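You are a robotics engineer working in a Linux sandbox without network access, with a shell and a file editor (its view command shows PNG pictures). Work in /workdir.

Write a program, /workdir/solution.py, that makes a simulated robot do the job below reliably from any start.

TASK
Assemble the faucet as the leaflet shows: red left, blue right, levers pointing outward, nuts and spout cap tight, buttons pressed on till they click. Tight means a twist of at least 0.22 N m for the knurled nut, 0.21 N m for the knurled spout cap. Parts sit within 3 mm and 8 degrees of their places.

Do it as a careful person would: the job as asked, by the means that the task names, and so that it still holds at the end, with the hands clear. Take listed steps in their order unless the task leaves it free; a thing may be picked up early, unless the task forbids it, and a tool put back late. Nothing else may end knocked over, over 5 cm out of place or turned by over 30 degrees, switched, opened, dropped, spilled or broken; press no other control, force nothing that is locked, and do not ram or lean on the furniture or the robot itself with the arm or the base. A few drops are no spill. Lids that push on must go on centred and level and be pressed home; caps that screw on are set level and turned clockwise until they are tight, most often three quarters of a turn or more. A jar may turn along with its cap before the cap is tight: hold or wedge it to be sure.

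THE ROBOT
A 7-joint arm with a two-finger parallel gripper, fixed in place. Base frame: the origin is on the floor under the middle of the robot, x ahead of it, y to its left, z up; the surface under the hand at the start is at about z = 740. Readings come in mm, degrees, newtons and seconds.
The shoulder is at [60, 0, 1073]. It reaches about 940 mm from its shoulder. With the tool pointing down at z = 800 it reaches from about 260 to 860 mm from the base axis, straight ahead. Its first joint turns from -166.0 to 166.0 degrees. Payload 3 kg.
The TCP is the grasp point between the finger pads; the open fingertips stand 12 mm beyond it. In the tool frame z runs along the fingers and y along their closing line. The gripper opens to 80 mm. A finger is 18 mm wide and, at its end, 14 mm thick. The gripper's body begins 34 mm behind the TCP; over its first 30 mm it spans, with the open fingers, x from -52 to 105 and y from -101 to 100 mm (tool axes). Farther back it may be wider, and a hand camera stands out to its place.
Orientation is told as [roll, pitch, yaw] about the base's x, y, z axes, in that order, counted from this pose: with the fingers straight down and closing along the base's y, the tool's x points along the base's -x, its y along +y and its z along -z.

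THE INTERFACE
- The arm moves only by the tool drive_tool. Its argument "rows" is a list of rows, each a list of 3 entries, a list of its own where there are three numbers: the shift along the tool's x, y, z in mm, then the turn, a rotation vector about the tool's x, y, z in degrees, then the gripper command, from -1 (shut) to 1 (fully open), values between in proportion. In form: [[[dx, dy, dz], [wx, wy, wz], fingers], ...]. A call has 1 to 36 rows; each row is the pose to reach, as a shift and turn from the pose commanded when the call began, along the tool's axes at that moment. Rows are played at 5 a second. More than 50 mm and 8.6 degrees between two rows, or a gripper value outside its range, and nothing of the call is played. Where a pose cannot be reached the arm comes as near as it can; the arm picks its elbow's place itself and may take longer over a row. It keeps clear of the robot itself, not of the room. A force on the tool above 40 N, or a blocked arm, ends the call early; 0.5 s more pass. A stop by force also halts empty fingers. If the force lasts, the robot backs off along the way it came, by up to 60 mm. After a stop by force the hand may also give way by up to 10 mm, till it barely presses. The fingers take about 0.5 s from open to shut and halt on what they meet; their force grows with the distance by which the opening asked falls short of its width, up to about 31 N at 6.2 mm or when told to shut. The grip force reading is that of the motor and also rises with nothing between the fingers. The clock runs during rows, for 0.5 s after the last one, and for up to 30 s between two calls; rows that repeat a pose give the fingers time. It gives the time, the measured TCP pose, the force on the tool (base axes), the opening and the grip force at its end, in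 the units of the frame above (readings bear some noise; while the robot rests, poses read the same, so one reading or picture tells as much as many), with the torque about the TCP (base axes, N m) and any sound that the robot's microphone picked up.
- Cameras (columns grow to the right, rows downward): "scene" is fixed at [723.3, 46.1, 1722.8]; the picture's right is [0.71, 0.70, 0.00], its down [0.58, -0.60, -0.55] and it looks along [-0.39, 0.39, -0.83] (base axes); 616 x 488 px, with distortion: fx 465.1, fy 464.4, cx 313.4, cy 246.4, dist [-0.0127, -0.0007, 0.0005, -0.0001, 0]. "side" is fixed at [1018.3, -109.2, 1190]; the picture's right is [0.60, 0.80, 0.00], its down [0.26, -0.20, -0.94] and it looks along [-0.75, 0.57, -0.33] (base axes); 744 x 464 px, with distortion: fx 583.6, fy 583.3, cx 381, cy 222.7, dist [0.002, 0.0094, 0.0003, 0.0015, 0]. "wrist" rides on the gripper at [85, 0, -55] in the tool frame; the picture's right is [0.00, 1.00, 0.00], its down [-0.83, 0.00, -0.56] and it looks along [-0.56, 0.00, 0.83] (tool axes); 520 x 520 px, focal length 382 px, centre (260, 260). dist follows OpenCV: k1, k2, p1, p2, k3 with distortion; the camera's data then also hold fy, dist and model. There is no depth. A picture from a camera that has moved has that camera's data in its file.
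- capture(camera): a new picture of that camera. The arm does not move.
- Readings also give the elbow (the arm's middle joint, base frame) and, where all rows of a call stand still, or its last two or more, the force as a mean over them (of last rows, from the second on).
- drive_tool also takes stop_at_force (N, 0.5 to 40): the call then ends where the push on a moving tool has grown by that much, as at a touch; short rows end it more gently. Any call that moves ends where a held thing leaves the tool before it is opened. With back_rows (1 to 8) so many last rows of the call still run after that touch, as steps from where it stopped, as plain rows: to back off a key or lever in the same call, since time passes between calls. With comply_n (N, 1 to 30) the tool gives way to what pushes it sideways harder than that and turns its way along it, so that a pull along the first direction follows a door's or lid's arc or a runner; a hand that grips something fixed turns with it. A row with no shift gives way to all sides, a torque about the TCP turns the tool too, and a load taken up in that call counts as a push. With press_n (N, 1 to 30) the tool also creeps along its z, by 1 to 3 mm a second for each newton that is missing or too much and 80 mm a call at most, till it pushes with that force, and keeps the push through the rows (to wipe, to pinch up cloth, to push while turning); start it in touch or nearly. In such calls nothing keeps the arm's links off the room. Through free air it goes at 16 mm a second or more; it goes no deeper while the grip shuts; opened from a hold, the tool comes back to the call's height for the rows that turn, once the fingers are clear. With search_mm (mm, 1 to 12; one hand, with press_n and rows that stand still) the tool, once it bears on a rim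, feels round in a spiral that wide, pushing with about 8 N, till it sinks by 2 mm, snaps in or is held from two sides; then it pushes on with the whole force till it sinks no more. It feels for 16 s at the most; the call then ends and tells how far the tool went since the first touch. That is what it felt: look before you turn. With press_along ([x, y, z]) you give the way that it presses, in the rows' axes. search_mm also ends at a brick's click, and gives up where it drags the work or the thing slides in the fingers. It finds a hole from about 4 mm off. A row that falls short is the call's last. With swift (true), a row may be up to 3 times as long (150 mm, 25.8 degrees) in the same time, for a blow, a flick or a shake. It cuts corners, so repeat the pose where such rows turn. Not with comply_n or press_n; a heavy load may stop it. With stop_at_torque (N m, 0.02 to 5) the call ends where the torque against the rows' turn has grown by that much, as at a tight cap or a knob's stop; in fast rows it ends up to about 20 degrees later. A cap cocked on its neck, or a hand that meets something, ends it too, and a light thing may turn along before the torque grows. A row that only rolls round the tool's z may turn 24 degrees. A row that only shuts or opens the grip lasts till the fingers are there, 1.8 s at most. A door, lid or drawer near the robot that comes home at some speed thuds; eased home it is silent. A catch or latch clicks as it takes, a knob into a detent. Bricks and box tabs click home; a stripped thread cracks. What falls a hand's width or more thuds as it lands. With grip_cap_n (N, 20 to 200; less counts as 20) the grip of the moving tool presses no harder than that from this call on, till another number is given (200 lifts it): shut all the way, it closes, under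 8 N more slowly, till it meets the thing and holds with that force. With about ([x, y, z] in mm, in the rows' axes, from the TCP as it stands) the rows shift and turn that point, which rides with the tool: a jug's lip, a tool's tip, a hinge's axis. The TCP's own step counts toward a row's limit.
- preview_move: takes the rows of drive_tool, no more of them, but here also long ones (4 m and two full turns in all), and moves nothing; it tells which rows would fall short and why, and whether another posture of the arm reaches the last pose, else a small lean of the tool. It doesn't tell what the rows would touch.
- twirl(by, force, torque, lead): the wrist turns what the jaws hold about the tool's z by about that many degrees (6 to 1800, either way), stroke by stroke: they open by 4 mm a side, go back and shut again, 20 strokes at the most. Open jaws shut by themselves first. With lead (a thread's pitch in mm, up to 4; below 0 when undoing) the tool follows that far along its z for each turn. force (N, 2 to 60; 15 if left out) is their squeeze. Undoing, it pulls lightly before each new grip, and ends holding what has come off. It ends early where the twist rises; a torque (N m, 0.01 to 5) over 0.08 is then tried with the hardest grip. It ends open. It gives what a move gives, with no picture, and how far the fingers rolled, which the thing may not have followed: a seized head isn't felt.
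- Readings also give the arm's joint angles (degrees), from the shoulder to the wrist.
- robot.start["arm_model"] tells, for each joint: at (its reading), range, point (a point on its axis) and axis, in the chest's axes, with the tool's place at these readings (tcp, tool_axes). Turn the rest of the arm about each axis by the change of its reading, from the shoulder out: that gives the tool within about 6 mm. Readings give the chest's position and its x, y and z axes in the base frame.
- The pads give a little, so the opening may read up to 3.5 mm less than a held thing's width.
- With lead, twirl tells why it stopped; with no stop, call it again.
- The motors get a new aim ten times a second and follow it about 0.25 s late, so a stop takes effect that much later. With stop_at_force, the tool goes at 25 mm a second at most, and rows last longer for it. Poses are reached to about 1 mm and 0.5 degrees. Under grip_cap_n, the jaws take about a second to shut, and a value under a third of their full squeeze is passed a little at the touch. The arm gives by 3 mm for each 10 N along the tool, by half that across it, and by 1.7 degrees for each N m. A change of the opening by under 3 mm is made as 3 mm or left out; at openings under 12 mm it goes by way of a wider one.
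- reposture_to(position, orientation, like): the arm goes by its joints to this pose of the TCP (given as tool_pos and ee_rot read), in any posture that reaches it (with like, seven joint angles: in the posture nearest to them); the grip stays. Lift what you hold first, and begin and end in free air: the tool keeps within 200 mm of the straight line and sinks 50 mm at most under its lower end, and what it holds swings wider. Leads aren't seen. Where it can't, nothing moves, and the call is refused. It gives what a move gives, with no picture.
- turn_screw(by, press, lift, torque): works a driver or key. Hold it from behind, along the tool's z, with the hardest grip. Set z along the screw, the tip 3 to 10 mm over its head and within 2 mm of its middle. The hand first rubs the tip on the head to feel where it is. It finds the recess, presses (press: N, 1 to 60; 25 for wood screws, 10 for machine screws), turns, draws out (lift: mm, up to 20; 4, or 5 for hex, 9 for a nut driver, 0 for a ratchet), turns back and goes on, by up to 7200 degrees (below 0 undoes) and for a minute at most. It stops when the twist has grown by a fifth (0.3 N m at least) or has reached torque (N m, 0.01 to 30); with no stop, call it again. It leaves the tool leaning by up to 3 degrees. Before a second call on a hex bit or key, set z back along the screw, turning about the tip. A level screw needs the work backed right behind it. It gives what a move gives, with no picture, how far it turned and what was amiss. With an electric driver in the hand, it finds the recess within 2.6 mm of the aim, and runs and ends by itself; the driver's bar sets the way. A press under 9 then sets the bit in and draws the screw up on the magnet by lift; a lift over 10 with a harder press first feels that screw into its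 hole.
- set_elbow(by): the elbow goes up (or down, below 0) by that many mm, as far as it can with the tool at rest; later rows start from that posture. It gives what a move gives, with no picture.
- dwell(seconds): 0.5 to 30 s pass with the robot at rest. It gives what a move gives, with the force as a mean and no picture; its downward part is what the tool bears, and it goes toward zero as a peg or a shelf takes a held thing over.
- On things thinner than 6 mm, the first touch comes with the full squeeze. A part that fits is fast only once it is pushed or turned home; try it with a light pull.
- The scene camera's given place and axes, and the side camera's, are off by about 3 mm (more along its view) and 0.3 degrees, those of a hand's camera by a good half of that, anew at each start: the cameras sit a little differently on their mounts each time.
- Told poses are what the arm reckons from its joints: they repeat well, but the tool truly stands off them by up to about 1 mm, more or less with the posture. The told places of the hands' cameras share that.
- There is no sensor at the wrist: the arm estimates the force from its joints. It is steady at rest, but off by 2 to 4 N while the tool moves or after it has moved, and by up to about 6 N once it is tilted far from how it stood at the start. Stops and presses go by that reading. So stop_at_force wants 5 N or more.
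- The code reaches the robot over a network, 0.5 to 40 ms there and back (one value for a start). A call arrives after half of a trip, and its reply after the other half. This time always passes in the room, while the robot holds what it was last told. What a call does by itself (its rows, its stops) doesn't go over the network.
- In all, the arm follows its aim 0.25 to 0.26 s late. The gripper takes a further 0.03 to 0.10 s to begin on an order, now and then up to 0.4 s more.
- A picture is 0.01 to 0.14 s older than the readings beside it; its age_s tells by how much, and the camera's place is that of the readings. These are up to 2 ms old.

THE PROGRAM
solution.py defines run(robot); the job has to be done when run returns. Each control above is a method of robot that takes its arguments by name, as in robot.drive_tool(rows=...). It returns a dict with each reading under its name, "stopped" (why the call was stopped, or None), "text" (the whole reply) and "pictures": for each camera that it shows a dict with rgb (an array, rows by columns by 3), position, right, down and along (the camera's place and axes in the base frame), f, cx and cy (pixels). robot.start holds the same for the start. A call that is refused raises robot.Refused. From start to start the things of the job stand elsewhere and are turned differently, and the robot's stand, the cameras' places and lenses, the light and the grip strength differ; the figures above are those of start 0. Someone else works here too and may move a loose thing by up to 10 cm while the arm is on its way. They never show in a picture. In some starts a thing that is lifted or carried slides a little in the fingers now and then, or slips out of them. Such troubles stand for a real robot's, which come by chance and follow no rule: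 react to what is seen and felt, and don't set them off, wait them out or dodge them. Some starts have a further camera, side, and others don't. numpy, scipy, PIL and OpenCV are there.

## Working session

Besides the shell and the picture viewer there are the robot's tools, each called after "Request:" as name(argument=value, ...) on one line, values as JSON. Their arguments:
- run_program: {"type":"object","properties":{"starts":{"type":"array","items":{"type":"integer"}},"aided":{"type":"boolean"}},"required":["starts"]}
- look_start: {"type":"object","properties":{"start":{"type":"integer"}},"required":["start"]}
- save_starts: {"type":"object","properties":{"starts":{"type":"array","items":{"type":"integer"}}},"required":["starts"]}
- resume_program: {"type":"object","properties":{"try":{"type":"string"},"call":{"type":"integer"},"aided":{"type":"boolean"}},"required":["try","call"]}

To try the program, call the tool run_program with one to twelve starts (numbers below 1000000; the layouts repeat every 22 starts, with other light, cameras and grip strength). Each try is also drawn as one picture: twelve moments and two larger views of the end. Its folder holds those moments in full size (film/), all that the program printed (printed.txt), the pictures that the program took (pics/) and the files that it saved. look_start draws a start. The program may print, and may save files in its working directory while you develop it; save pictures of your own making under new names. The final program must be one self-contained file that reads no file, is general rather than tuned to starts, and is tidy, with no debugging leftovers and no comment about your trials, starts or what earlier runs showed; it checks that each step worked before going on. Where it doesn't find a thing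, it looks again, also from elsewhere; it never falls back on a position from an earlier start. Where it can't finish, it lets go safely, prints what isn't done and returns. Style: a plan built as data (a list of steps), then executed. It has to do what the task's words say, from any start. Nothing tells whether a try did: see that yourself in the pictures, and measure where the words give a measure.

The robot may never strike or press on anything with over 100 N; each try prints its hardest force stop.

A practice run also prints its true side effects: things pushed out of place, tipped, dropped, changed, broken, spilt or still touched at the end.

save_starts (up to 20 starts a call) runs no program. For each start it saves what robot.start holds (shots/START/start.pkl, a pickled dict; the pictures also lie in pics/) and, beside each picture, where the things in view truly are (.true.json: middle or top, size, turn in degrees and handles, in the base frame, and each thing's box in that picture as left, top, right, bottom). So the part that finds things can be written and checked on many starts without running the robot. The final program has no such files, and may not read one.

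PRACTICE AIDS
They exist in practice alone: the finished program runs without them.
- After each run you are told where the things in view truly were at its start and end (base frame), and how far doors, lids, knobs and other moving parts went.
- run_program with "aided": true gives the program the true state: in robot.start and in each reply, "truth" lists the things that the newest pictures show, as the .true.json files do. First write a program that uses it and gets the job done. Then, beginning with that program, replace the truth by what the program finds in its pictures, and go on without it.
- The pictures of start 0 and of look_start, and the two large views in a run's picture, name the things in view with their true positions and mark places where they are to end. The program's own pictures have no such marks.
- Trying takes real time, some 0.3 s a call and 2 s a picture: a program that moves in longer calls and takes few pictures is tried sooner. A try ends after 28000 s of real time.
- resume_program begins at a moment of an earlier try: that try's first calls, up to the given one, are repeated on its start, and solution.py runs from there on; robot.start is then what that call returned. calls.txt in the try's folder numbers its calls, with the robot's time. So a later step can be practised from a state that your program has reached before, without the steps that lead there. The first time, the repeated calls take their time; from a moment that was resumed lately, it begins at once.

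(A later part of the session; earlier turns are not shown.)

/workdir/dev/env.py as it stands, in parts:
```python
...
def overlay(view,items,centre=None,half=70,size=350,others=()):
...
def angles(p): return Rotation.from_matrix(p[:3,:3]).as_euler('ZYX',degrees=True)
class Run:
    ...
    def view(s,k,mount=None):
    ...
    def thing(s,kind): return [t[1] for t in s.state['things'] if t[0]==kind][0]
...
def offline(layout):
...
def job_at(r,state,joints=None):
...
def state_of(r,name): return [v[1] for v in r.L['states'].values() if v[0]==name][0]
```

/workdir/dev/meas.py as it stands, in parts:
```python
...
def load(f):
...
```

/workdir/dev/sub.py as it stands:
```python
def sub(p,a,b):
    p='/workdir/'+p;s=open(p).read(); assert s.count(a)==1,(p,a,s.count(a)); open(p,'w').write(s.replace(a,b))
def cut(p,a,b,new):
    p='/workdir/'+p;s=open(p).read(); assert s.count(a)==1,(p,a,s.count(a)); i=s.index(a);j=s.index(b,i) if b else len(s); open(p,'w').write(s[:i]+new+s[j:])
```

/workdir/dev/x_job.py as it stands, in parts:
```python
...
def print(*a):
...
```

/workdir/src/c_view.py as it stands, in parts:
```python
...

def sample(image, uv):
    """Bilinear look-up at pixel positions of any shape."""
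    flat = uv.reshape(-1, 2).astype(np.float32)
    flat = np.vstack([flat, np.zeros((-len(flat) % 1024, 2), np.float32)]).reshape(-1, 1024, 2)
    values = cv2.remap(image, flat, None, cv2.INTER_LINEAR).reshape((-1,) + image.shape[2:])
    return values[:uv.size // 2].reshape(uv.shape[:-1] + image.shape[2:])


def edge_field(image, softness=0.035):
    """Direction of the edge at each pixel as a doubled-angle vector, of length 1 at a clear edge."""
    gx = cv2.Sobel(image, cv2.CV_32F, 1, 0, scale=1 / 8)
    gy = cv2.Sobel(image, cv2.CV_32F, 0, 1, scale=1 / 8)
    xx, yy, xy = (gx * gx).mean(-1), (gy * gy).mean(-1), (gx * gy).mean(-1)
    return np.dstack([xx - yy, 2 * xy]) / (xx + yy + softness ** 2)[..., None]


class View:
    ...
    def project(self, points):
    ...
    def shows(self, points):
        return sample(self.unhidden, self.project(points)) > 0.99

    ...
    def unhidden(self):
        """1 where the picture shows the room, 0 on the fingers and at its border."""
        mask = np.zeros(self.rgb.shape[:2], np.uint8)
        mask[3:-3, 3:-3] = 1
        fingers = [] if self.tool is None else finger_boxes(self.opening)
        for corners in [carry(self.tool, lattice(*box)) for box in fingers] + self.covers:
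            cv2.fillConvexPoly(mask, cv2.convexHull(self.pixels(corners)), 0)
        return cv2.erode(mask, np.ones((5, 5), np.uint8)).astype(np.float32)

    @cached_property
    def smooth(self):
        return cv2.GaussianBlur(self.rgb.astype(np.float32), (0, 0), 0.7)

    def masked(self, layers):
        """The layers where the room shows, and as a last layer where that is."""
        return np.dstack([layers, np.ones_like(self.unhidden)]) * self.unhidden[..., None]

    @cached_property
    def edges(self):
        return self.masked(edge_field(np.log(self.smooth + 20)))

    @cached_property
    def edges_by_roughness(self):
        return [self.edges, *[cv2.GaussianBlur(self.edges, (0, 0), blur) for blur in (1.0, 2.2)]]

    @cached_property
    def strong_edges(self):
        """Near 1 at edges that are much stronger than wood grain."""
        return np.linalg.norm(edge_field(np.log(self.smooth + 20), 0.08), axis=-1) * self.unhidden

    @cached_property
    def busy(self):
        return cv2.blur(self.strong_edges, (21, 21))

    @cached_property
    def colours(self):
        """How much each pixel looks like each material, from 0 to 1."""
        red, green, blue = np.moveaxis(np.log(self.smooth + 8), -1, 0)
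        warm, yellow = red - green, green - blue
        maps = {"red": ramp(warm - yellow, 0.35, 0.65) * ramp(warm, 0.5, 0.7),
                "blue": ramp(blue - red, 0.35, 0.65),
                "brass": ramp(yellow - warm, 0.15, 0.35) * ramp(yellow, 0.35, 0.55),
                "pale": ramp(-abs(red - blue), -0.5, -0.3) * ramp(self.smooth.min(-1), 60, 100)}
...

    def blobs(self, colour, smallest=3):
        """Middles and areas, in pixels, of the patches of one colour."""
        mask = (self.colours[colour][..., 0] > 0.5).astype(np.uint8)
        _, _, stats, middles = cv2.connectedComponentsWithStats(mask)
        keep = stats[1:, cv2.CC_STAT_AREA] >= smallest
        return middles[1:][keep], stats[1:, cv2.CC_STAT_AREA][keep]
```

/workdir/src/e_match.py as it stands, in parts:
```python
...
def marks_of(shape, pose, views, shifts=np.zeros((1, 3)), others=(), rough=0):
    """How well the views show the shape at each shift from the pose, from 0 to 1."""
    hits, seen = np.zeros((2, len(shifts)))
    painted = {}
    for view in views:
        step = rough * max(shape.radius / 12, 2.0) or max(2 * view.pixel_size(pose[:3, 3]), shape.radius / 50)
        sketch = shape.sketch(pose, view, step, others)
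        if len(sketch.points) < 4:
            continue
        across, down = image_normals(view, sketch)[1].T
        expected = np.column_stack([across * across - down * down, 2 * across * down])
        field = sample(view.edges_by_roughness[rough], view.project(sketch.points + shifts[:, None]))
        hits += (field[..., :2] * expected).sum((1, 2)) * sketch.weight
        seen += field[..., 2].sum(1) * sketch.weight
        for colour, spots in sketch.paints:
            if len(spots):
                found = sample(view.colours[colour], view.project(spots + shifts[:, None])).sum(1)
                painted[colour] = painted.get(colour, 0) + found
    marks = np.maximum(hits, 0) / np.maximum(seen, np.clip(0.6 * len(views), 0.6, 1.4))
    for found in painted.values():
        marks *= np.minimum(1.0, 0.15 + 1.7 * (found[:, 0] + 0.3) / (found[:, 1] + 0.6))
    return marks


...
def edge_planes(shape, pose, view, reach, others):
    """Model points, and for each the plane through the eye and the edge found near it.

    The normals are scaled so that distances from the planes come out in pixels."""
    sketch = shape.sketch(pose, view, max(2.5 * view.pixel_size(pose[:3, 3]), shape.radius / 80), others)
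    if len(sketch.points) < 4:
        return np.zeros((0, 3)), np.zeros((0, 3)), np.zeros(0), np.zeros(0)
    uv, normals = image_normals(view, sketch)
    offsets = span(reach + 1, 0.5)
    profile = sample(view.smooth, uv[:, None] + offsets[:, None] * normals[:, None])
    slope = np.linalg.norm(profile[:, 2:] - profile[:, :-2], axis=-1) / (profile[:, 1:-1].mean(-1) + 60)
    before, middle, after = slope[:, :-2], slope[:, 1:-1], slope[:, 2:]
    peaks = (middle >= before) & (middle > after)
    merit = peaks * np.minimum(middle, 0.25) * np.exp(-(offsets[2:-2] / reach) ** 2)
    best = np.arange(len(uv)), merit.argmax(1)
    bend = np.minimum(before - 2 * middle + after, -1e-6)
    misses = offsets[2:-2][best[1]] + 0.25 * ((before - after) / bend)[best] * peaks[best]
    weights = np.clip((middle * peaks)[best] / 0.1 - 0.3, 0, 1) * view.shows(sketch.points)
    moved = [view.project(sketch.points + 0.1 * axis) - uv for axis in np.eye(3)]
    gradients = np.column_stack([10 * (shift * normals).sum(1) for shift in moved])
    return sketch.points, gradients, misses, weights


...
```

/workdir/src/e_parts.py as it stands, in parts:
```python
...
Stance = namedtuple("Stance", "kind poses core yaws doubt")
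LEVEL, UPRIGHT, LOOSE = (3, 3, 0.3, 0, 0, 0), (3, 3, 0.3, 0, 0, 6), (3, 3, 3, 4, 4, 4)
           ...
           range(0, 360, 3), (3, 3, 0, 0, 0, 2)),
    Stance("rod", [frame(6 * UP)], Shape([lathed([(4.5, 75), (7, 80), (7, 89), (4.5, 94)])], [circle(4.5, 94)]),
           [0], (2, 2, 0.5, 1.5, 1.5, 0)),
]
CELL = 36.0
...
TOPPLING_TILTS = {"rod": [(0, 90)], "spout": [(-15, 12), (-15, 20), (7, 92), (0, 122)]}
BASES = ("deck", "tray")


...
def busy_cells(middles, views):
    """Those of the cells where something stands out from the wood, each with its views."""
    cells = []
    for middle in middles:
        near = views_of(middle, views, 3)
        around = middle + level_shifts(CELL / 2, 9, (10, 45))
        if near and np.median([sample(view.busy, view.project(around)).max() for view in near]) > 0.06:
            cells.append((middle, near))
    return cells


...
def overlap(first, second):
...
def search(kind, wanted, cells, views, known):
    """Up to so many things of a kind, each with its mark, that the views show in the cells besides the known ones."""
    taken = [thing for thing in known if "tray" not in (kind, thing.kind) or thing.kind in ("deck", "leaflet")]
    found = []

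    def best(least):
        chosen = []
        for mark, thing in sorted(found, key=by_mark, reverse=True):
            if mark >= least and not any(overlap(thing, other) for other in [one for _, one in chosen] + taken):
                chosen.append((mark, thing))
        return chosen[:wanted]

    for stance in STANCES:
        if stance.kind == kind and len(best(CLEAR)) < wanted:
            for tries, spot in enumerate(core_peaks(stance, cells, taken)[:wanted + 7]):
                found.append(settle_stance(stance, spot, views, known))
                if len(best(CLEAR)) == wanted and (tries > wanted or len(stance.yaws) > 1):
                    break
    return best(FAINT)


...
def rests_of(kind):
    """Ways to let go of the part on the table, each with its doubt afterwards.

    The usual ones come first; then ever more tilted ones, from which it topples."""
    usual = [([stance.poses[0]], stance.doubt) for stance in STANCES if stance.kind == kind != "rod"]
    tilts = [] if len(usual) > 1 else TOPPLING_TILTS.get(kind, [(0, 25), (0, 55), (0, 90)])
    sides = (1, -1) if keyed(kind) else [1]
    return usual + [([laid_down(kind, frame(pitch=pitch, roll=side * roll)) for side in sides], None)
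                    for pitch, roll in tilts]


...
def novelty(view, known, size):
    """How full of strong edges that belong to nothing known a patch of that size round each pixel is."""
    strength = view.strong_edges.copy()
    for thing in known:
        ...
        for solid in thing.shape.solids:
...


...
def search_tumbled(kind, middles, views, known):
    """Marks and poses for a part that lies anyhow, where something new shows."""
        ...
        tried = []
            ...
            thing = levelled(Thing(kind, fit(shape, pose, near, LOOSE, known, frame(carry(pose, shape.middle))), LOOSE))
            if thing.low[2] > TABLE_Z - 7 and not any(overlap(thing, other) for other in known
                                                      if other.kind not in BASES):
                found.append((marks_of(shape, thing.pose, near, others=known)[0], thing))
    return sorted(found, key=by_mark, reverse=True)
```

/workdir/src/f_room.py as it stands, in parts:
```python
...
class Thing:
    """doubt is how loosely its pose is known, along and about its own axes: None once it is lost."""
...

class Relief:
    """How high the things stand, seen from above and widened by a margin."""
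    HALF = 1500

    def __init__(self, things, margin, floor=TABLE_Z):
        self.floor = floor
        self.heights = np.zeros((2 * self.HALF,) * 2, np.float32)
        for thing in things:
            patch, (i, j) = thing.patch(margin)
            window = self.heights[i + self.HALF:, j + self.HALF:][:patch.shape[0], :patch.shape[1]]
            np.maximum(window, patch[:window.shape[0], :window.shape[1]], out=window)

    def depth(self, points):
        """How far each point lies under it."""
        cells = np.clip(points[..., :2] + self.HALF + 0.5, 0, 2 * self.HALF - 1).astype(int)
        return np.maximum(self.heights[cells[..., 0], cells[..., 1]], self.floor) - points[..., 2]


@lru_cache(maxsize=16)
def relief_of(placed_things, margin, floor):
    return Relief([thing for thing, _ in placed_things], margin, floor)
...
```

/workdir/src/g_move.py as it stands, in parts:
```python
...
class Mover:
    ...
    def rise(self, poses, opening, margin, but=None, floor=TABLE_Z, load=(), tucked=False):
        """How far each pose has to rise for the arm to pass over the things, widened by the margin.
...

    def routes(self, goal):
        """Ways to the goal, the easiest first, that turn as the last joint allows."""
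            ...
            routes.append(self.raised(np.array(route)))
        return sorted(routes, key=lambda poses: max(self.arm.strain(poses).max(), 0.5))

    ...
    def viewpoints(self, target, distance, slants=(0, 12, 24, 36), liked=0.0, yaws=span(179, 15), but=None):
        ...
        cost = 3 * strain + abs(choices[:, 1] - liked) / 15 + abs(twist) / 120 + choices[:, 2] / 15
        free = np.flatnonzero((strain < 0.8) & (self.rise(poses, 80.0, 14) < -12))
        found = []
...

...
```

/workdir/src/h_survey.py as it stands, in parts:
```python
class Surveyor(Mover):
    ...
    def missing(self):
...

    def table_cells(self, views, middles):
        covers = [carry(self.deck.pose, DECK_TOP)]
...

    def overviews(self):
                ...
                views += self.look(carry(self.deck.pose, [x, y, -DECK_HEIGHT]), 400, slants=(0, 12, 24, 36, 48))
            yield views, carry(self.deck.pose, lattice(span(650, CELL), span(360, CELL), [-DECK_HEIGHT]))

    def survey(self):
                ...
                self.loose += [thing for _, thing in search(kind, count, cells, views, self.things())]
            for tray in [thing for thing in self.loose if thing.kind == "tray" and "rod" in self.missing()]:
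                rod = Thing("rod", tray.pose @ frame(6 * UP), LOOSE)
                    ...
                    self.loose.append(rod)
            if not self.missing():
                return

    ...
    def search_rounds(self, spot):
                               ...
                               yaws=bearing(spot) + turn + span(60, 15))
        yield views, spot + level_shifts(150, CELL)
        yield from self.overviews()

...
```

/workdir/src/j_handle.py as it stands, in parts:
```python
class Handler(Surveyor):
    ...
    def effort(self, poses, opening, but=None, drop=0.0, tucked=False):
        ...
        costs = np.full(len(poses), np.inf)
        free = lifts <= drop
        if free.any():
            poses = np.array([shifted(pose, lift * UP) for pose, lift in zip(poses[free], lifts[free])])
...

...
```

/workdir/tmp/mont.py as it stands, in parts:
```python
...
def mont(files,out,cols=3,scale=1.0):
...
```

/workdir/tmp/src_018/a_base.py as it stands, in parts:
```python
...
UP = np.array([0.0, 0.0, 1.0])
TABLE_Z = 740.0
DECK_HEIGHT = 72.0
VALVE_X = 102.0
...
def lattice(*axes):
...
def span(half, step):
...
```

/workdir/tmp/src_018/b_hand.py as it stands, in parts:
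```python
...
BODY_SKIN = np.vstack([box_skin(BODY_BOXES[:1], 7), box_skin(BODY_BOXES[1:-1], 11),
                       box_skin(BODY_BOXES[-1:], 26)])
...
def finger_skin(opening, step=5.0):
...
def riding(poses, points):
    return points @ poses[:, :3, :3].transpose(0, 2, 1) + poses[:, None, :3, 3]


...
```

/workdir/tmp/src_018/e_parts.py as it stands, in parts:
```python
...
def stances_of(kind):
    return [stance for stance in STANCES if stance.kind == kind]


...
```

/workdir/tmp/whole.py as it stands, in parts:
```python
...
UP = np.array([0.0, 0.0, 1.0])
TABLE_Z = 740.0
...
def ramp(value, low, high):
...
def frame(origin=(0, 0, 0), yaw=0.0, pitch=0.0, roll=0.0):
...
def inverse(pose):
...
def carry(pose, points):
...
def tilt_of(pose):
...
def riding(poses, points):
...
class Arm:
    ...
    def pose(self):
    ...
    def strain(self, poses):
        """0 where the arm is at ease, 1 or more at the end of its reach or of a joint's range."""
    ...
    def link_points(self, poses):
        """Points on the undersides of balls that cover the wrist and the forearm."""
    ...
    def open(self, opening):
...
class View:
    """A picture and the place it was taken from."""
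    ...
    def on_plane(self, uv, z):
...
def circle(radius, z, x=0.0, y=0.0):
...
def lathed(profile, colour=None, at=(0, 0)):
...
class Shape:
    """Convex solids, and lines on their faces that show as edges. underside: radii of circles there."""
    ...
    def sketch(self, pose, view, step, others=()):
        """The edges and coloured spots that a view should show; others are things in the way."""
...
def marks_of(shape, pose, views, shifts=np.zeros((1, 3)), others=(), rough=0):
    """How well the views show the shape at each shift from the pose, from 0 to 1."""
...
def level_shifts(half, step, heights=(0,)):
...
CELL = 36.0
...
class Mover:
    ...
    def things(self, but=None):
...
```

```bash
cd /workdir/dev; cp -r ../src ../tmp/src_before_ctx; cat > e1.py <<'EOF'
from sub import *
# ---- memory
cut('src/c_view.py','def sample(image, uv):','def edge_field','''def sample(image, uv, beyond=0):
    """Bilinear look-up at pixel positions of any shape."""
    flat = uv.reshape(-1, 2).astype(np.float32)
    flat = np.vstack([flat, np.zeros((-len(flat) % 1024, 2), np.float32)]).reshape(-1, 1024, 2)
    values = cv2.remap(image, flat, None, cv2.INTER_LINEAR, borderValue=(beyond,) * 4)
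    return values.reshape((-1,) + image.shape[2:])[:uv.size // 2].reshape(uv.shape[:-1] + image.shape[2:])


class Chart:
    """Values from -1 to 1 for each pixel, packed into bytes; 0 beyond the border."""

    def __init__(self, values):
        self.packed = np.round(127 * values + 128).astype(np.uint8)

    def at(self, uv):
        return (sample(self.packed, uv, 128) - np.float32(128)) / 127

    def values(self):
        return (self.packed - np.float32(128)) / 127


''')
sub('src/c_view.py','return sample(self.unhidden, self.project(points)) > 0.99','return sample(self.unhidden, self.project(points)) == 1')
cut('src/c_view.py','        return cv2.erode(mask, np.ones((5, 5), np.uint8)).astype(np.float32)','    def blobs','''        return cv2.erode(mask, np.ones((5, 5), np.uint8))

    def smooth(self):
        return cv2.GaussianBlur(self.rgb.astype(np.float32), (0, 0), 0.7)

    def masked(self, layers):
        """The layers where the room shows, and as a last layer where that is."""
        return np.dstack([layers, np.ones_like(self.unhidden)]) * self.unhidden[..., None]

    @cached_property
    def edges_by_roughness(self):
        edges = self.masked(edge_field(np.log(self.smooth() + 20)))
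        return [Chart(edges), *[Chart(cv2.GaussianBlur(edges, (0, 0), blur)) for blur in (1.0, 2.2)]]

    def strong_edges(self):
        """Near 1 at edges that are much stronger than wood grain."""
        return np.linalg.norm(edge_field(np.log(self.smooth() + 20), 0.08), axis=-1) * self.unhidden

    @cached_property
    def busy(self):
        return Chart(cv2.blur(self.strong_edges(), (21, 21)))

    @cached_property
    def colours(self):
        """How much each pixel looks like each material, from 0 to 1."""
        smooth = self.smooth()
        red, green, blue = np.moveaxis(np.log(smooth + 8), -1, 0)
        warm, yellow = red - green, green - blue
        maps = {"red": ramp(warm - yellow, 0.35, 0.65) * ramp(warm, 0.5, 0.7),
                "blue": ramp(blue - red, 0.35, 0.65),
                "brass": ramp(yellow - warm, 0.15, 0.35) * ramp(yellow, 0.35, 0.55),
                "pale": ramp(-abs(red - blue), -0.5, -0.3) * ramp(smooth.min(-1), 60, 100)}
        return {name: Chart(self.masked(layer)) for name, layer in maps.items()}

''')
sub('src/c_view.py','(self.colours[colour][..., 0] > 0.5)','(self.colours[colour].values()[..., 0] > 0.5)')
sub('src/e_match.py','sample(view.edges_by_roughness[rough], view.project(sketch.points + shifts[:, None]))','view.edges_by_roughness[rough].at(view.project(sketch.points + shifts[:, None]))')
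sub('src/e_match.py','sample(view.colours[colour], view.project(spots + shifts[:, None])).sum(1)','view.colours[colour].at(view.project(spots + shifts[:, None])).sum(1)')
sub('src/e_match.py','sample(view.smooth, uv','sample(view.smooth(), uv')
sub('src/e_parts.py','sample(view.busy, view.project(around)).max()','view.busy.at(view.project(around)).max()')
sub('src/e_parts.py','view.strong_edges.copy()','view.strong_edges()')
cut('src/f_room.py','class Relief:','@lru_cache','''class Relief:
    """How high the things stand, seen from above and widened by a margin."""

    def __init__(self, things, margin, floor=TABLE_Z):
        patches = [thing.patch(margin) for thing in things] or [(np.zeros((1, 1)), np.zeros(2, int))]
        self.floor, self.corner = floor, np.min([corner for _, corner in patches], 0) - 1
        self.size = np.max([corner + patch.shape for patch, corner in patches], 0) + 1 - self.corner
        self.heights = np.zeros(self.size, np.float32)
        for patch, corner in patches:
            i, j = corner - self.corner
            window = self.heights[i:i + patch.shape[0], j:j + patch.shape[1]]
            np.maximum(window, patch, out=window)

    def depth(self, points):
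        """How far each point lies under it."""
        i, j = (np.clip(points[..., k] - self.corner[k] + 0.5, 0, self.size[k] - 1).astype(np.int32) for k in (0, 1))
        return np.maximum(self.heights[i, j], self.floor) - points[..., 2]


''')
sub('src/f_room.py','@lru_cache(maxsize=16)','@lru_cache(maxsize=12)')
sub('src/b_hand.py','''    return points @ poses[:, :3, :3].transpose(0, 2, 1) + poses[:, None, :3, 3]''','''    points, poses = points.astype(np.float32), poses.astype(np.float32)
    return points @ poses[:, :3, :3].transpose(0, 2, 1) + poses[:, None, :3, 3]''')
# ---- rod
sub('src/e_parts.py','''    Stance("rod", [frame(6 * UP)], Shape([lathed([(4.5, 75), (7, 80), (7, 89), (4.5, 94)])], [circle(4.5, 94)]),
           [0], (2, 2, 0.5, 1.5, 1.5, 0)),
''','')
sub('src/e_parts.py','''    taken = [thing for thing in known if "tray" not in''','''    if kind == "rod":
        trays = search("tray", 1, cells, views, [thing for thing in known if thing.kind != "tray"])
        return [(mark, Thing(kind, tray.pose @ ROD_HOLDER, LOOSE)) for mark, tray in trays]
    taken = [thing for thing in known if "tray" not in''')
sub('src/e_parts.py','BASES = ("deck", "tray")','BASES = ("deck", "tray")\nROD_HOLDER = frame(6 * UP)')
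sub('src/e_parts.py','if stance.kind == kind != "rod"]','if stance.kind == kind]')
cut('src/h_survey.py','            for tray in [thing','            if not self.missing():','')
EOF
python3 e1.py; cp ../tmp/src_before_ctx/c_view.py /tmp/c_old.py; OMP_NUM_THREADS=1 python3 t_mem.py; python3 -c "
from env import *
print(len(BODY_SKIN), len(finger_skin(40)))"
```

```text
base 79
log 84
survey 12 261 33 {}
[('nut', [390.5, 678.0, 749.2]), ('nut', [243.8, 553.3, 749.5]), ('ring', [178.4, 778.5, 743.9]), ('ring', [179.7, 434.7, 743.9]), ('ring', [273.2, 463.3, 743.9]), ('bell', [90.6, 603.1, 762.9]), ('bell', [50.2, 521.1, 762.8]), ('red cartridge', [769.9, 340.5, 778.7]), ('blue cartridge', [329.8, 248.8, 780.2]), ('red button', [367.7, 326.0, 745.3]), ('blue button', [490.9, 152.8, 745.2]), ('spout', [728.3, 26.4, 763.0]), ('lever', [63.9, 755.3, 748.3]), ('lever', [526.5, 567.5, 748.3]), ('cap', [631.4, 105.8, 749.2]), ('tray', [685.5, 239.7, 761.7]), ('rod', [627.2, 246.0, 789.2])]
viewpoints 261
grips 273
1580 500
```

```bash
cd /workdir/dev; cat ../tmp/mont.py; python3 - <<'EOF'
from env import *
ims=[cv2.imread(sorted(glob.glob(f'/workdir/shots/{n}/pics/*scene.png'))[0]) for n in (10,3,8,15)]
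cv2.imwrite('/workdir/tmp/m.png',np.vstack([np.hstack(ims[:2]),np.hstack(ims[2:])]))
EOF
```

```text
import cv2,sys,numpy as np
def mont(files,out,cols=3,scale=1.0):
    ims=[cv2.imread(f) if isinstance(f,str) else f for f in files]
    ims=[cv2.resize(i,None,fx=scale,fy=scale,interpolation=cv2.INTER_CUBIC if scale>1 else cv2.INTER_AREA) for i in ims]
    h=max(i.shape[0] for i in ims);w=max(i.shape[1] for i in ims)
    rows=(len(ims)+cols-1)//cols
    M=np.zeros((rows*h,cols*w,3),np.uint8)
    for k,i in enumerate(ims):
        M[k//cols*h:k//cols*h+i.shape[0],k%cols*w:k%cols*w+i.shape[1]]=i
    cv2.imwrite(out,M)
if __name__=='__main__':
    mont(sys.argv[4:],sys.argv[1],int(sys.argv[2]),float(sys.argv[3]))
```

View /workdir/tmp/m.png

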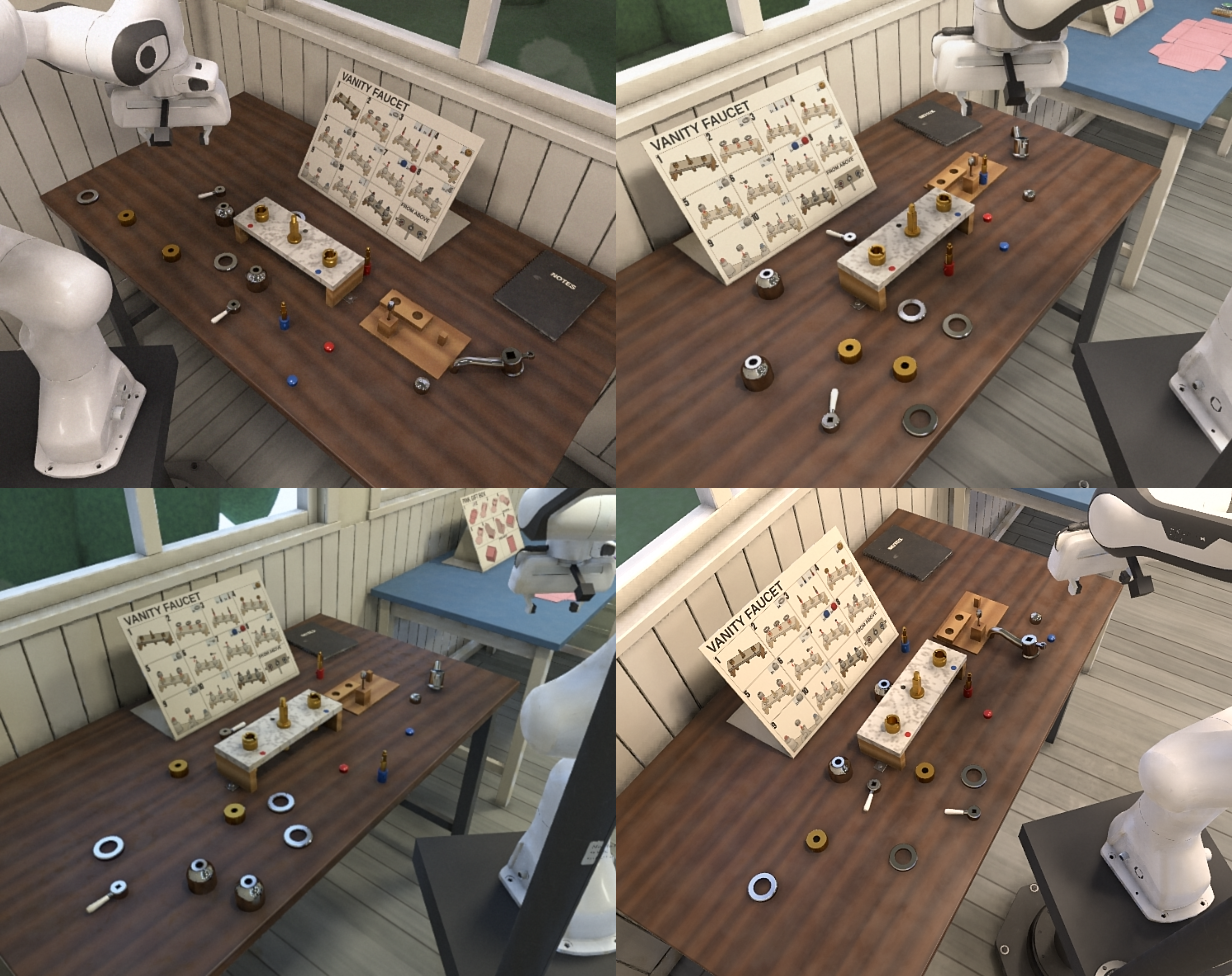

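```bash
cd /workdir/dev; python3 - <<'EOF'
from env import *
for n,pts in ((10,[(42,198),(243,92),(615,278),(553,420)]),(3,[(961-616,76),(1162-616,173),(616-616,270)]),(8,[(322,614-488),(520,682-488),(0,758-488)]),(15,[(897-616,508-488),(1123-616,582-488),(616-616,790-488)])):
    j=offline(n);v=View(j.arm.robot.start['pictures']['scene'])
    print(n,carry(inverse(j.deck.pose),v.on_plane(np.array(pts,float),740))[:,:2].round().tolist(),'robot',carry(inverse(j.deck.pose),[0,0,0])[:2].round(), 'leaflet',(inverse(j.deck.pose)@j.leaflet.pose)[:2,3].round())
for n in range(22):
    j=offline(n);M=np.array([carry(inverse(j.deck.pose),t.middle) for t in j.loose])
    print(n,M.min(0)[:2].round(),M.max(0)[:2].round(),'robot',carry(inverse(j.deck.pose),[0,0,0])[:2].round(),'leaflet',(inverse(j.deck.pose)@j.leaflet.pose)[:2,3].round(),angles(inverse(j.deck.pose)@j.leaflet.pose)[0].round())
EOF
```

```text
Traceback (most recent call last):
  File "<stdin>", line 3, in <module>
  File "/workdir/dev/env.py", line 66, in offline
    for t in j.loose: t.doubt=[s for s in STANCES if s.kind==t.kind][int(tilt_of(t.pose)>60)].doubt
                              ~~~~~~~~~~~~~~~~~~~~~~~~~~~~~~~~~~~~~~^^^^^^^^^^^^^^^^^^^^^^^^^
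IndexError: list index out of range
```

```bash
cd /workdir/dev; sed -i 's/t.doubt=\[s for s in STANCES if s.kind==t.kind\]\[int(tilt_of(t.pose)>60)\].doubt/t.doubt=LOOSE if t.kind=="rod" else [s for s in STANCES if s.kind==t.kind][int(tilt_of(t.pose)>60)].doubt/' env.py; python3 - <<'EOF'
from env import *
for n,pts in ((10,[(42,198),(243,92),(615,278),(553,420)]),(3,[(961-616,76),(1162-616,173),(616-616,270)]),(8,[(322,614-488),(520,682-488),(0,758-488)]),(15,[(897-616,508-488),(1123-616,582-488),(616-616,790-488)])):
    j=offline(n);v=View(j.arm.robot.start['pictures']['scene'])
    print(n,carry(inverse(j.deck.pose),v.on_plane(np.array(pts,float),740))[:,:2].round().tolist(),'robot',carry(inverse(j.deck.pose),[0,0,0])[:2].round(), 'leaflet',(inverse(j.deck.pose)@j.leaflet.pose)[:2,3].round())
for n in range(22):
    j=offline(n);M=np.array([carry(inverse(j.deck.pose),t.middle) for t in j.loose])
    print(n,M.min(0)[:2].round(),M.max(0)[:2].round(),'robot',carry(inverse(j.deck.pose),[0,0,0])[:2].round(),'leaflet',(inverse(j.deck.pose)@j.leaflet.pose)[:2,3].round(),angles(inverse(j.deck.pose)@j.leaflet.pose)[0].round())
EOF
```

```text
10 [[-635.0, -268.0], [-633.0, 434.0], [564.0, 433.0], [606.0, 23.0]] robot [  -8. -530.] leaflet [ 11. 209.]
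3 [[755.0, 442.0], [627.0, -274.0], [-401.0, 438.0]] robot [  67. -636.] leaflet [-80. 228.]
8 [[636.0, 410.0], [632.0, -285.0], [-423.0, 462.0]] robot [   1. -630.] leaflet [ 68. 204.]
15 [[652.0, 441.0], [657.0, -276.0], [-475.0, 451.0]] robot [-104. -586.] leaflet [-28. 169.]
0 [-506. -215.] [428. 245.] robot [-248. -537.] leaflet [ 11. 191.] 0.0
1 [-462. -163.] [490. 173.] robot [  57. -585.] leaflet [-65. 191.] -2.0
2 [-530. -201.] [444. 106.] robot [ -37. -638.] leaflet [-82. 169.] 6.0
3 [-381. -253.] [503. 153.] robot [  67. -636.] leaflet [-80. 228.] -0.0
4 [-430. -211.] [398. 155.] robot [ -66. -633.] leaflet [-57. 207.] -2.0
5 [-461. -233.] [338. 242.] robot [  11. -589.] leaflet [ 70. 186.] -4.0
6 [-468. -197.] [470.  91.] robot [ -11. -587.] leaflet [-121.  143.] 0.0
7 [-501. -198.] [415. 122.] robot [  44. -532.] leaflet [-10. 187.] 1.0
8 [-485. -224.] [501. 155.] robot [   1. -630.] leaflet [ 68. 204.] -0.0
9 [-473. -232.] [428. 126.] robot [-106. -581.] leaflet [ 50. 198.] 2.0
10 [-548. -226.] [469. 105.] robot [  -8. -530.] leaflet [ 11. 209.] -6.0
11 [-494. -222.] [407. 195.] robot [   8. -539.] leaflet [ 65. 189.] -10.0
12 [-379. -240.] [399. 146.] robot [   9. -685.] leaflet [ 63. 215.] -1.0
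13 [-454. -244.] [486. 157.] robot [-106. -587.] leaflet [ 27. 220.] -4.0
14 [-509. -205.] [326. 103.] robot [ -34. -625.] leaflet [  6. 210.] 5.0
15 [-494. -205.] [395. 120.] robot [-104. -586.] leaflet [-28. 169.] -2.0
16 [-410. -229.] [405. 118.] robot [-104. -688.] leaflet [  1. 168.] -3.0
17 [-388. -233.] [431. 187.] robot [-153. -578.] leaflet [-72. 222.] -0.0
18 [-480. -244.] [445.  84.] robot [ -11. -588.] leaflet [-16. 219.] -2.0
19 [-465. -229.] [408. 150.] robot [-104. -628.] leaflet [ 78. 186.] -2.0
20 [-454. -254.] [376. 113.] robot [ -55. -632.] leaflet [-68. 173.] -6.0
21 [-496. -254.] [422. 109.] robot [-157. -585.] leaflet [-99. 200.] -3.0
```

```bash
cd /workdir/dev; cat > e2.py <<'EOF'
from sub import *
sub('src/g_move.py','''    def routes(self, goal):''','''    def walled(self, poses):
        """Whether the hand or the wrist stands out beyond the table's ends or its back, where walls may be."""
        if self.deck is None:
            return np.zeros(len(poses), bool)
        points = np.concatenate([riding(poses, BODY_SKIN[::7]), self.arm.link_points(poses)], 1)
        x, y, _ = np.moveaxis(carry(inverse(self.deck.pose), points), -1, 0)
        return ((abs(x) > TABLE_HALF_LENGTH + 45) | (y > TABLE_BACK + 15)).any(1)

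    def routes(self, goal):''')
sub('src/g_move.py','key=lambda poses: max(self.arm.strain(poses).max(), 0.5))','key=lambda poses: max(self.arm.strain(poses).max(), 0.5) + self.walled(poses).sum())')
sub('src/g_move.py','(self.rise(poses, 80.0, 14) < -12))','(self.rise(poses, 80.0, 14) < -12) & ~self.walled(poses))')
sub('src/j_handle.py','        free = lifts <= drop\n','        free = (lifts <= drop) & ~self.walled(poses)\n')
sub('src/a_base.py','TABLE_Z = 740.0\n','TABLE_Z, TABLE_HALF_LENGTH, TABLE_FRONT, TABLE_BACK = 740.0, 640.0, -280.0, 435.0\n')
sub('src/h_survey.py','''    def table_cells(self, views, middles):''','''    def on_table(self, spots):
        x, y, _ = carry(inverse(self.deck.pose), spots).T
        return spots[(abs(x) < TABLE_HALF_LENGTH - 20) & (y > TABLE_FRONT - 20) & (y < TABLE_BACK - 60)]

    def table_cells(self, views, middles):''')
sub('src/h_survey.py','yield views, carry(self.deck.pose, lattice(span(650, CELL), span(360, CELL), [-DECK_HEIGHT]))','yield views, self.on_table(self.deck.pose[:3, 3] - DECK_HEIGHT * UP + level_shifts(800, CELL))')
sub('src/h_survey.py','yield views, spot + level_shifts(150, CELL)','yield views, self.on_table(spot + level_shifts(150, CELL))')
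EOF
python3 e2.py; cat ../runs/023_start35/printed.txt | cut -c1-170; cat ../runs/023_start30/printed.txt | cut -c1-170
```

```text
[249]   in hand blue cartridge [-0.7  0.1  3.7] [0. 0. 0.]
   [514] drive: stopped in row 7: the held thing left the tool; the commande heard=None pos=[-118.5, 698.5, 869.1] op=0.0
right bell cover: the arm was stopped on its way: stopped in row 7: the held thing left the tool; the commanded pose is now the measured one
[542]   saw bell 0.0 [0. 0. 0.]
[550]   saw bell 0.0 [0. 0. 0.]
[558]   saw bell 0.2 [0. 0. 0.]
[558]   saw bell 0.3 [-1.6  1.2  0.8]
[558]   hunted bell [-29. -75. -89.] tilt 42.0
[566]   saw bell 0.32 [1.8 1.4 0.8]
[571]   saw bell 0.6 [-5.5 -2.3  0.1]
right bell cover: the bell has moved
[581]   saw bell 0.37 [ 3.6  2.1 -0.5]
[586]   saw bell 0.49 [-3.2 -5.1  0.3]
   [600] drive: stopped in row 8: it sank and bears again, or is held from t heard=None pos=[199.1, 586.5, 886.9] op=48.5
right bell cover: the bell sticks 38 mm above its seat
[606]   in hand bell [-10.9   0.2   8.8] [-0.  -7.1 -0. ]
[622]   saw bell 0.22 [0. 0. 0.]
right bell cover: the bell is gone from under the hand
[628]   saw bell 0.45 [-0.3  3.2  0.1]
[633]   saw bell 0.16 [0. 0. 0.]
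right bell cover: the bell is gone from under the hand
[644]   saw bell 0.15 [0. 0. 0.]
right bell cover: the bell is gone from under the hand
[650]   saw bell 0.42 [0.3 3.  0. ]
[655]   saw bell 0.19 [0. 0. 0.]
right bell cover: the bell is gone from under the hand
[661]   saw bell 0.5 [ 0.3 -3.3 -0. ]
[666]   saw bell 0.14 [0. 0. 0.]
right bell cover: the bell is gone from under the hand
Stopped: 8 attempts failed. Not done: right bell cover, left lever, right lever, red button, blue button, spout, spout cap, lift rod.
real 1256 cpu 166 calls 669 pics 82
[219]   in hand blue cartridge [-2.6 -0.2  5.5] [0. 0. 0.]
left nut: the nut did not come tight
left lever: the lever cannot be put there as it is held
[678]   saw red button 0.0 [0. 0. 0.]
red button: the red button is gone from under the hand
[684]   saw red button 0.0 [0. 0. 0.]
[704]   hunted red button [ -8. -90.   1.] tilt 0.0
[871]   saw rod 0.0 [0. 0. 0.]
[891]   saw rod 0.11 [0. 0. 0.]
[901]   saw rod 0.0 [0. 0. 0.]
[911]   saw rod 0.06 [0. 0. 0.]
[960]   saw rod 0.0 [0. 0. 0.]
[969]   saw rod 0.0 [0. 0. 0.]
[977]   saw rod 0.0 [0. 0. 0.]
[1017]   saw rod 0.0 [0. 0. 0.]
[1017]   saw rod 0.0 [0. 0. 0.]
[1026]   saw rod 0.04 [0. 0. 0.]
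[1026]   saw rod 0.0 [0. 0. 0.]
[1026]   saw rod 0.0 [0. 0. 0.]
lift rod: the rod was not found
[1031]   saw rod 0.03 [0. 0. 0.]
[1053]   saw rod 0.0 [0. 0. 0.]
[1063]   saw rod 0.0 [0. 0. 0.]
[1063]   saw rod 0.04 [0. 0. 0.]
[1063]   saw rod 0.02 [0. 0. 0.]
[1073]   saw rod 0.0 [0. 0. 0.]
[1130]   saw rod 0.0 [0. 0. 0.]
[1130]   saw rod 0.0 [0. 0. 0.]
[1130]   saw rod 0.1 [0. 0. 0.]
[1139]   saw rod 0.09 [0. 0. 0.]
[1139]   saw rod 0.2 [0. 0. 0.]
[1147]   saw rod 0.14 [0. 0. 0.]
[1196]   saw rod 0.05 [0. 0. 0.]
[1206]   saw rod 0.0 [0. 0. 0.]
[1215]   saw rod 0.05 [0. 0. 0.]
[1215]   saw rod 0.05 [0. 0. 0.]
lift rod: the rod was not found
[1220]   saw rod 0.0 [0. 0. 0.]
[1240]   saw rod 0.07 [0. 0. 0.]
[1256]   saw rod 0.0 [0. 0. 0.]
[1266]   saw rod 0.17 [0. 0. 0.]
[1324]   saw rod 0.04 [0. 0. 0.]
[1332]   saw rod 0.0 [0. 0. 0.]
[1341]   saw rod 0.0 [0. 0. 0.]
[1341]   saw rod 0.02 [0. 0. 0.]
[1389]   saw rod 0.06 [0. 0. 0.]
[1398]   saw rod 0.0 [0. 0. 0.]
[1398]   saw rod 0.0 [0. 0. 0.]
lift rod: the rod was not found
[1403]   saw rod 0.0 [0. 0. 0.]
[1423]   saw rod 0.1 [0. 0. 0.]
[1432]   saw rod 0.0 [0. 0. 0.]
[1442]   saw rod 0.0 [0. 0. 0.]
[1500]   saw rod 0.07 [0. 0. 0.]
[1500]   saw rod 0.0 [0. 0. 0.]
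[1500]   saw rod 0.0 [0. 0. 0.]
[1509]   saw rod 0.0 [0. 0. 0.]
[1509]   saw rod 0.0 [0. 0. 0.]
[1509]   saw rod 0.11 [0. 0. 0.]
[1557]   saw rod 0.0 [0. 0. 0.]
[1566]   saw rod 0.05 [0. 0. 0.]
[1566]   saw rod 0.0 [0. 0. 0.]
[1566]   saw rod 0.01 [0. 0. 0.]
[1566]   saw rod 0.0 [0. 0. 0.]
lift rod: the rod was not found
[1571]   saw rod 0.0 [0. 0. 0.]
[1591]   saw rod 0.16 [0. 0. 0.]
[1599]   saw rod 0.39 [-1.1  1.6  3.6]
[1599]   hunted rod [  10. -155.   -3.] tilt 89.0
[1607]   saw rod 0.08 [0. 0. 0.]
[1624]   saw rod 0.0 [0. 0. 0.]
[1632]   saw rod 0.0 [0. 0. 0.]
[1642]   saw rod 0.05 [0. 0. 0.]
[1691]   saw rod 0.0 [0. 0. 0.]
[1691]   saw rod 0.0 [0. 0. 0.]
[1699]   saw rod 0.04 [0. 0. 0.]
[1699]   saw rod 0.02 [0. 0. 0.]
Traceback (most recent call last):
  File "solution.py", line 1914, in run
    try: body(_Proxy(robot))
         ~~~~^^^^^^^^^^^^^^^
  File "solution.py", line 1872, in run
    fitter.carry_out(steps[0])
    ~~~~~~~~~~~~~~~~^^^^^^^^^^
  File "solution.py", line 1925, in g
    r = f(self, *a, **k); tell(self, before, r, *a); return r
  File "solution.py", line 1666, in carry_out
    self.take(part, step)
    ~~~~~~~~~^^^^^^^^^^^^
  File "solution.py", line 1718, in take
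    views = self.inspect(part)
  File "solution.py", line 1494, in inspect
    self.hunt(part)
    ~~~~~~~~~^^^^^^
  File "solution.py", line 1925, in g
    r = f(self, *a, **k); tell(self, before, r, *a); return r
  File "solution.py", line 1288, in hunt
    for views, middles in self.search_rounds(part.middle * [1, 1, 0] + TABLE_Z * UP):
                          ~~~~~~~~~~~~~~~~~~^^^^^^^^^^^^^^^^^^^^^^^^^^^^^^^^^^^^^^^^
  File "solution.py", line 1257, in search_rounds
    yield from self.overviews()
  File "solution.py", line 1226, in overviews
    views += self.look(carry(self.deck.pose, [x, y, -DECK_HEIGHT]), 400, slants=(0, 12, 24, 36, 48))
             ~~~~~~~~~^^^^^^^^^^^^^^^^^^^^^^^^^^^^^^^^^^^^^^^^^^^^^^^^^^^^^^^^^^^^^^^^^^^^^^^^^^^^^^
  File "solution.py", line 1159, in look
    return [self.arm.photograph()]
            ~~~~~~~~~~~~~~~~~~~^^
  File "solution.py", line 1904, in _photograph
    v = _photo(self); v.index = len(LOG["calls"]) - 1
  File "solution.py", line 290, in photograph
    self.reading = self.robot.dwell(seconds=0.5)
                   ~~~~~~~~~~~~~~~~^^^^^^^^^^^^^
  File "solution.py", line 1891, in g
    if len(LOG['calls']) > 1700: raise RuntimeError('too many calls')
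                                 ^^^^^^^^^^^^^^^^^^^^^^^^^^^^^^^^^^^^
RuntimeError: too many calls

real 3682 cpu 1325 calls 1701 pics 292
```

```bash
cd /workdir/dev; cat > q.py <<'EOF'
from env import *
r=Run('023_start35')
ks=[k for k,v in enumerate(r.L['views']) if 514<v[0]<635]
ims=[];out=[]
st=state_of(r,'right bell cover')
for k in ks:
    v=r.view(k);tr=[o for o in v.truth if o['name']=='bell cover' and abs(o['centre'][2]-844)>10]
    c=np.array(tr[0]['centre']) if tr else None
    im=overlay(v,[],c,90,250);cv2.putText(im,f"{v.index} {tr[0]['tilt'] if tr else ''}",(5,20),0,0.6,(0,255,0),2);ims.append(im)
    out.append((v.index,dict(v.picture,rgb=cv2.imencode('.png',v.rgb)[1]),v.tool,v.opening,tr[0] if tr else None))
pickle.dump(dict(views=out,state=st,start=r.L['start']),open('/workdir/tmp/bell35.pkl','wb'))
mont(ims,'/workdir/tmp/m.png',6)
EOF
OMP_NUM_THREADS=1 python3 q.py
```

```text
(no output)
```

View /workdir/tmp/m.png

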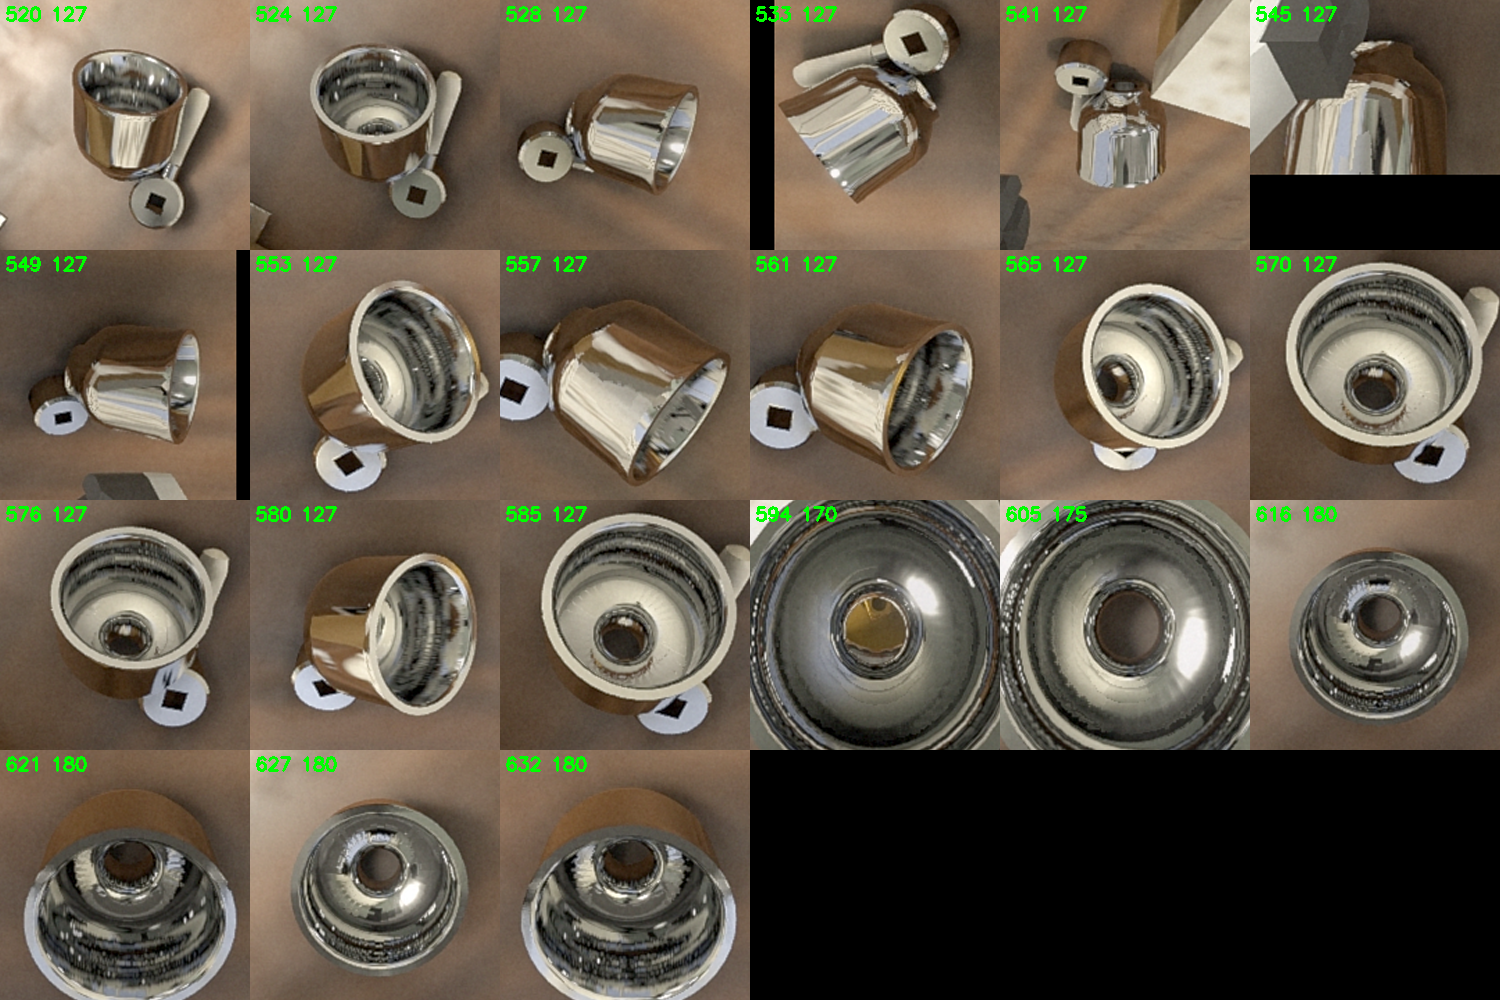

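```bash
cd /workdir/dev; cat > e3.py <<'EOF'
from sub import *
sub('src/e_parts.py','''            if thing.low[2] > TABLE_Z - 7 and not any(overlap(thing, other) for other in known
                                                      if other.kind not in BASES):
                found.append((marks_of(shape, thing.pose, near, others=known)[0], thing))
''','''            met = [other for other in known if other.kind not in BASES and overlap(thing, other)]
            if thing.low[2] > TABLE_Z - 7 and not any(other.seated or other.kind in (kind, "leaflet") for other in met):
                others = [other for other in known if other not in met]
                found.append((marks_of(shape, thing.pose, near, others=others)[0] - 0.05 * len(met), thing))
''')
EOF
python3 e3.py; cat > t_bell.py <<'EOF'
from env import *
P=pickle.load(open('/workdir/tmp/bell35.pkl','rb'))
class R: L=P
j=job_at(R,P['state'])
V={i:(View(dict(p,rgb=cv2.imdecode(p['rgb'],1)),tool,P['state']['mount'],op),o) for i,p,tool,op,o in P['views']}
part=[t for t in j.loose if t.kind=='bell' and not t.seated][0];j.loose.remove(part)
for ids in ((520,524,528),(553,557),(561,565),(576,580),(616,621),(627,632)):
    views=[V[i][0] for i in ids];o=V[ids[0]][1];spot=np.array([*o['centre'][:2],740.])+[20,-10,0];t=time.time()
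    known=j.things()
    U=search('bell',2,j.table_cells(views,spot+level_shifts(150,CELL)),views,known)
    F=search_tumbled('bell',spot+level_shifts(110 if len(ids)>2 else 1,3*CELL),views,known)
    def say(F): return [(round(float(m),2),int(np.linalg.norm(th.middle-o['centre'])),int(tilt_of(th.pose))) for m,th in F]
    print(ids,o['tilt'],'U',say(U),'T',say(F[:5]),round(time.time()-t),flush=True)
EOF
OMP_NUM_THREADS=1 python3 t_bell.py
```

```text
(520, 524, 528) 127 U [] T [(0.62, 1, 128), (0.42, 14, 88), (0.42, 8, 91), (0.36, 9, 152), (0.35, 9, 151)] 18
(553, 557) 127 U [] T [(0.56, 2, 126)] 5
(561, 565) 127 U [] T [(0.54, 1, 127)] 4
(576, 580) 127 U [] T [(0.61, 2, 128), (0.61, 2, 128), (0.6, 2, 128), (0.37, 12, 15)] 4
(616, 621) 180 U [(0.33, 6, 0)] T [(0.59, 5, 178), (0.56, 4, 172), (0.54, 5, 172), (0.53, 5, 174), (0.53, 7, 158)] 4
(627, 632) 180 U [] T [(0.61, 3, 174), (0.55, 7, 168), (0.55, 9, 158), (0.53, 6, 157), (0.52, 3, 173)] 4
```

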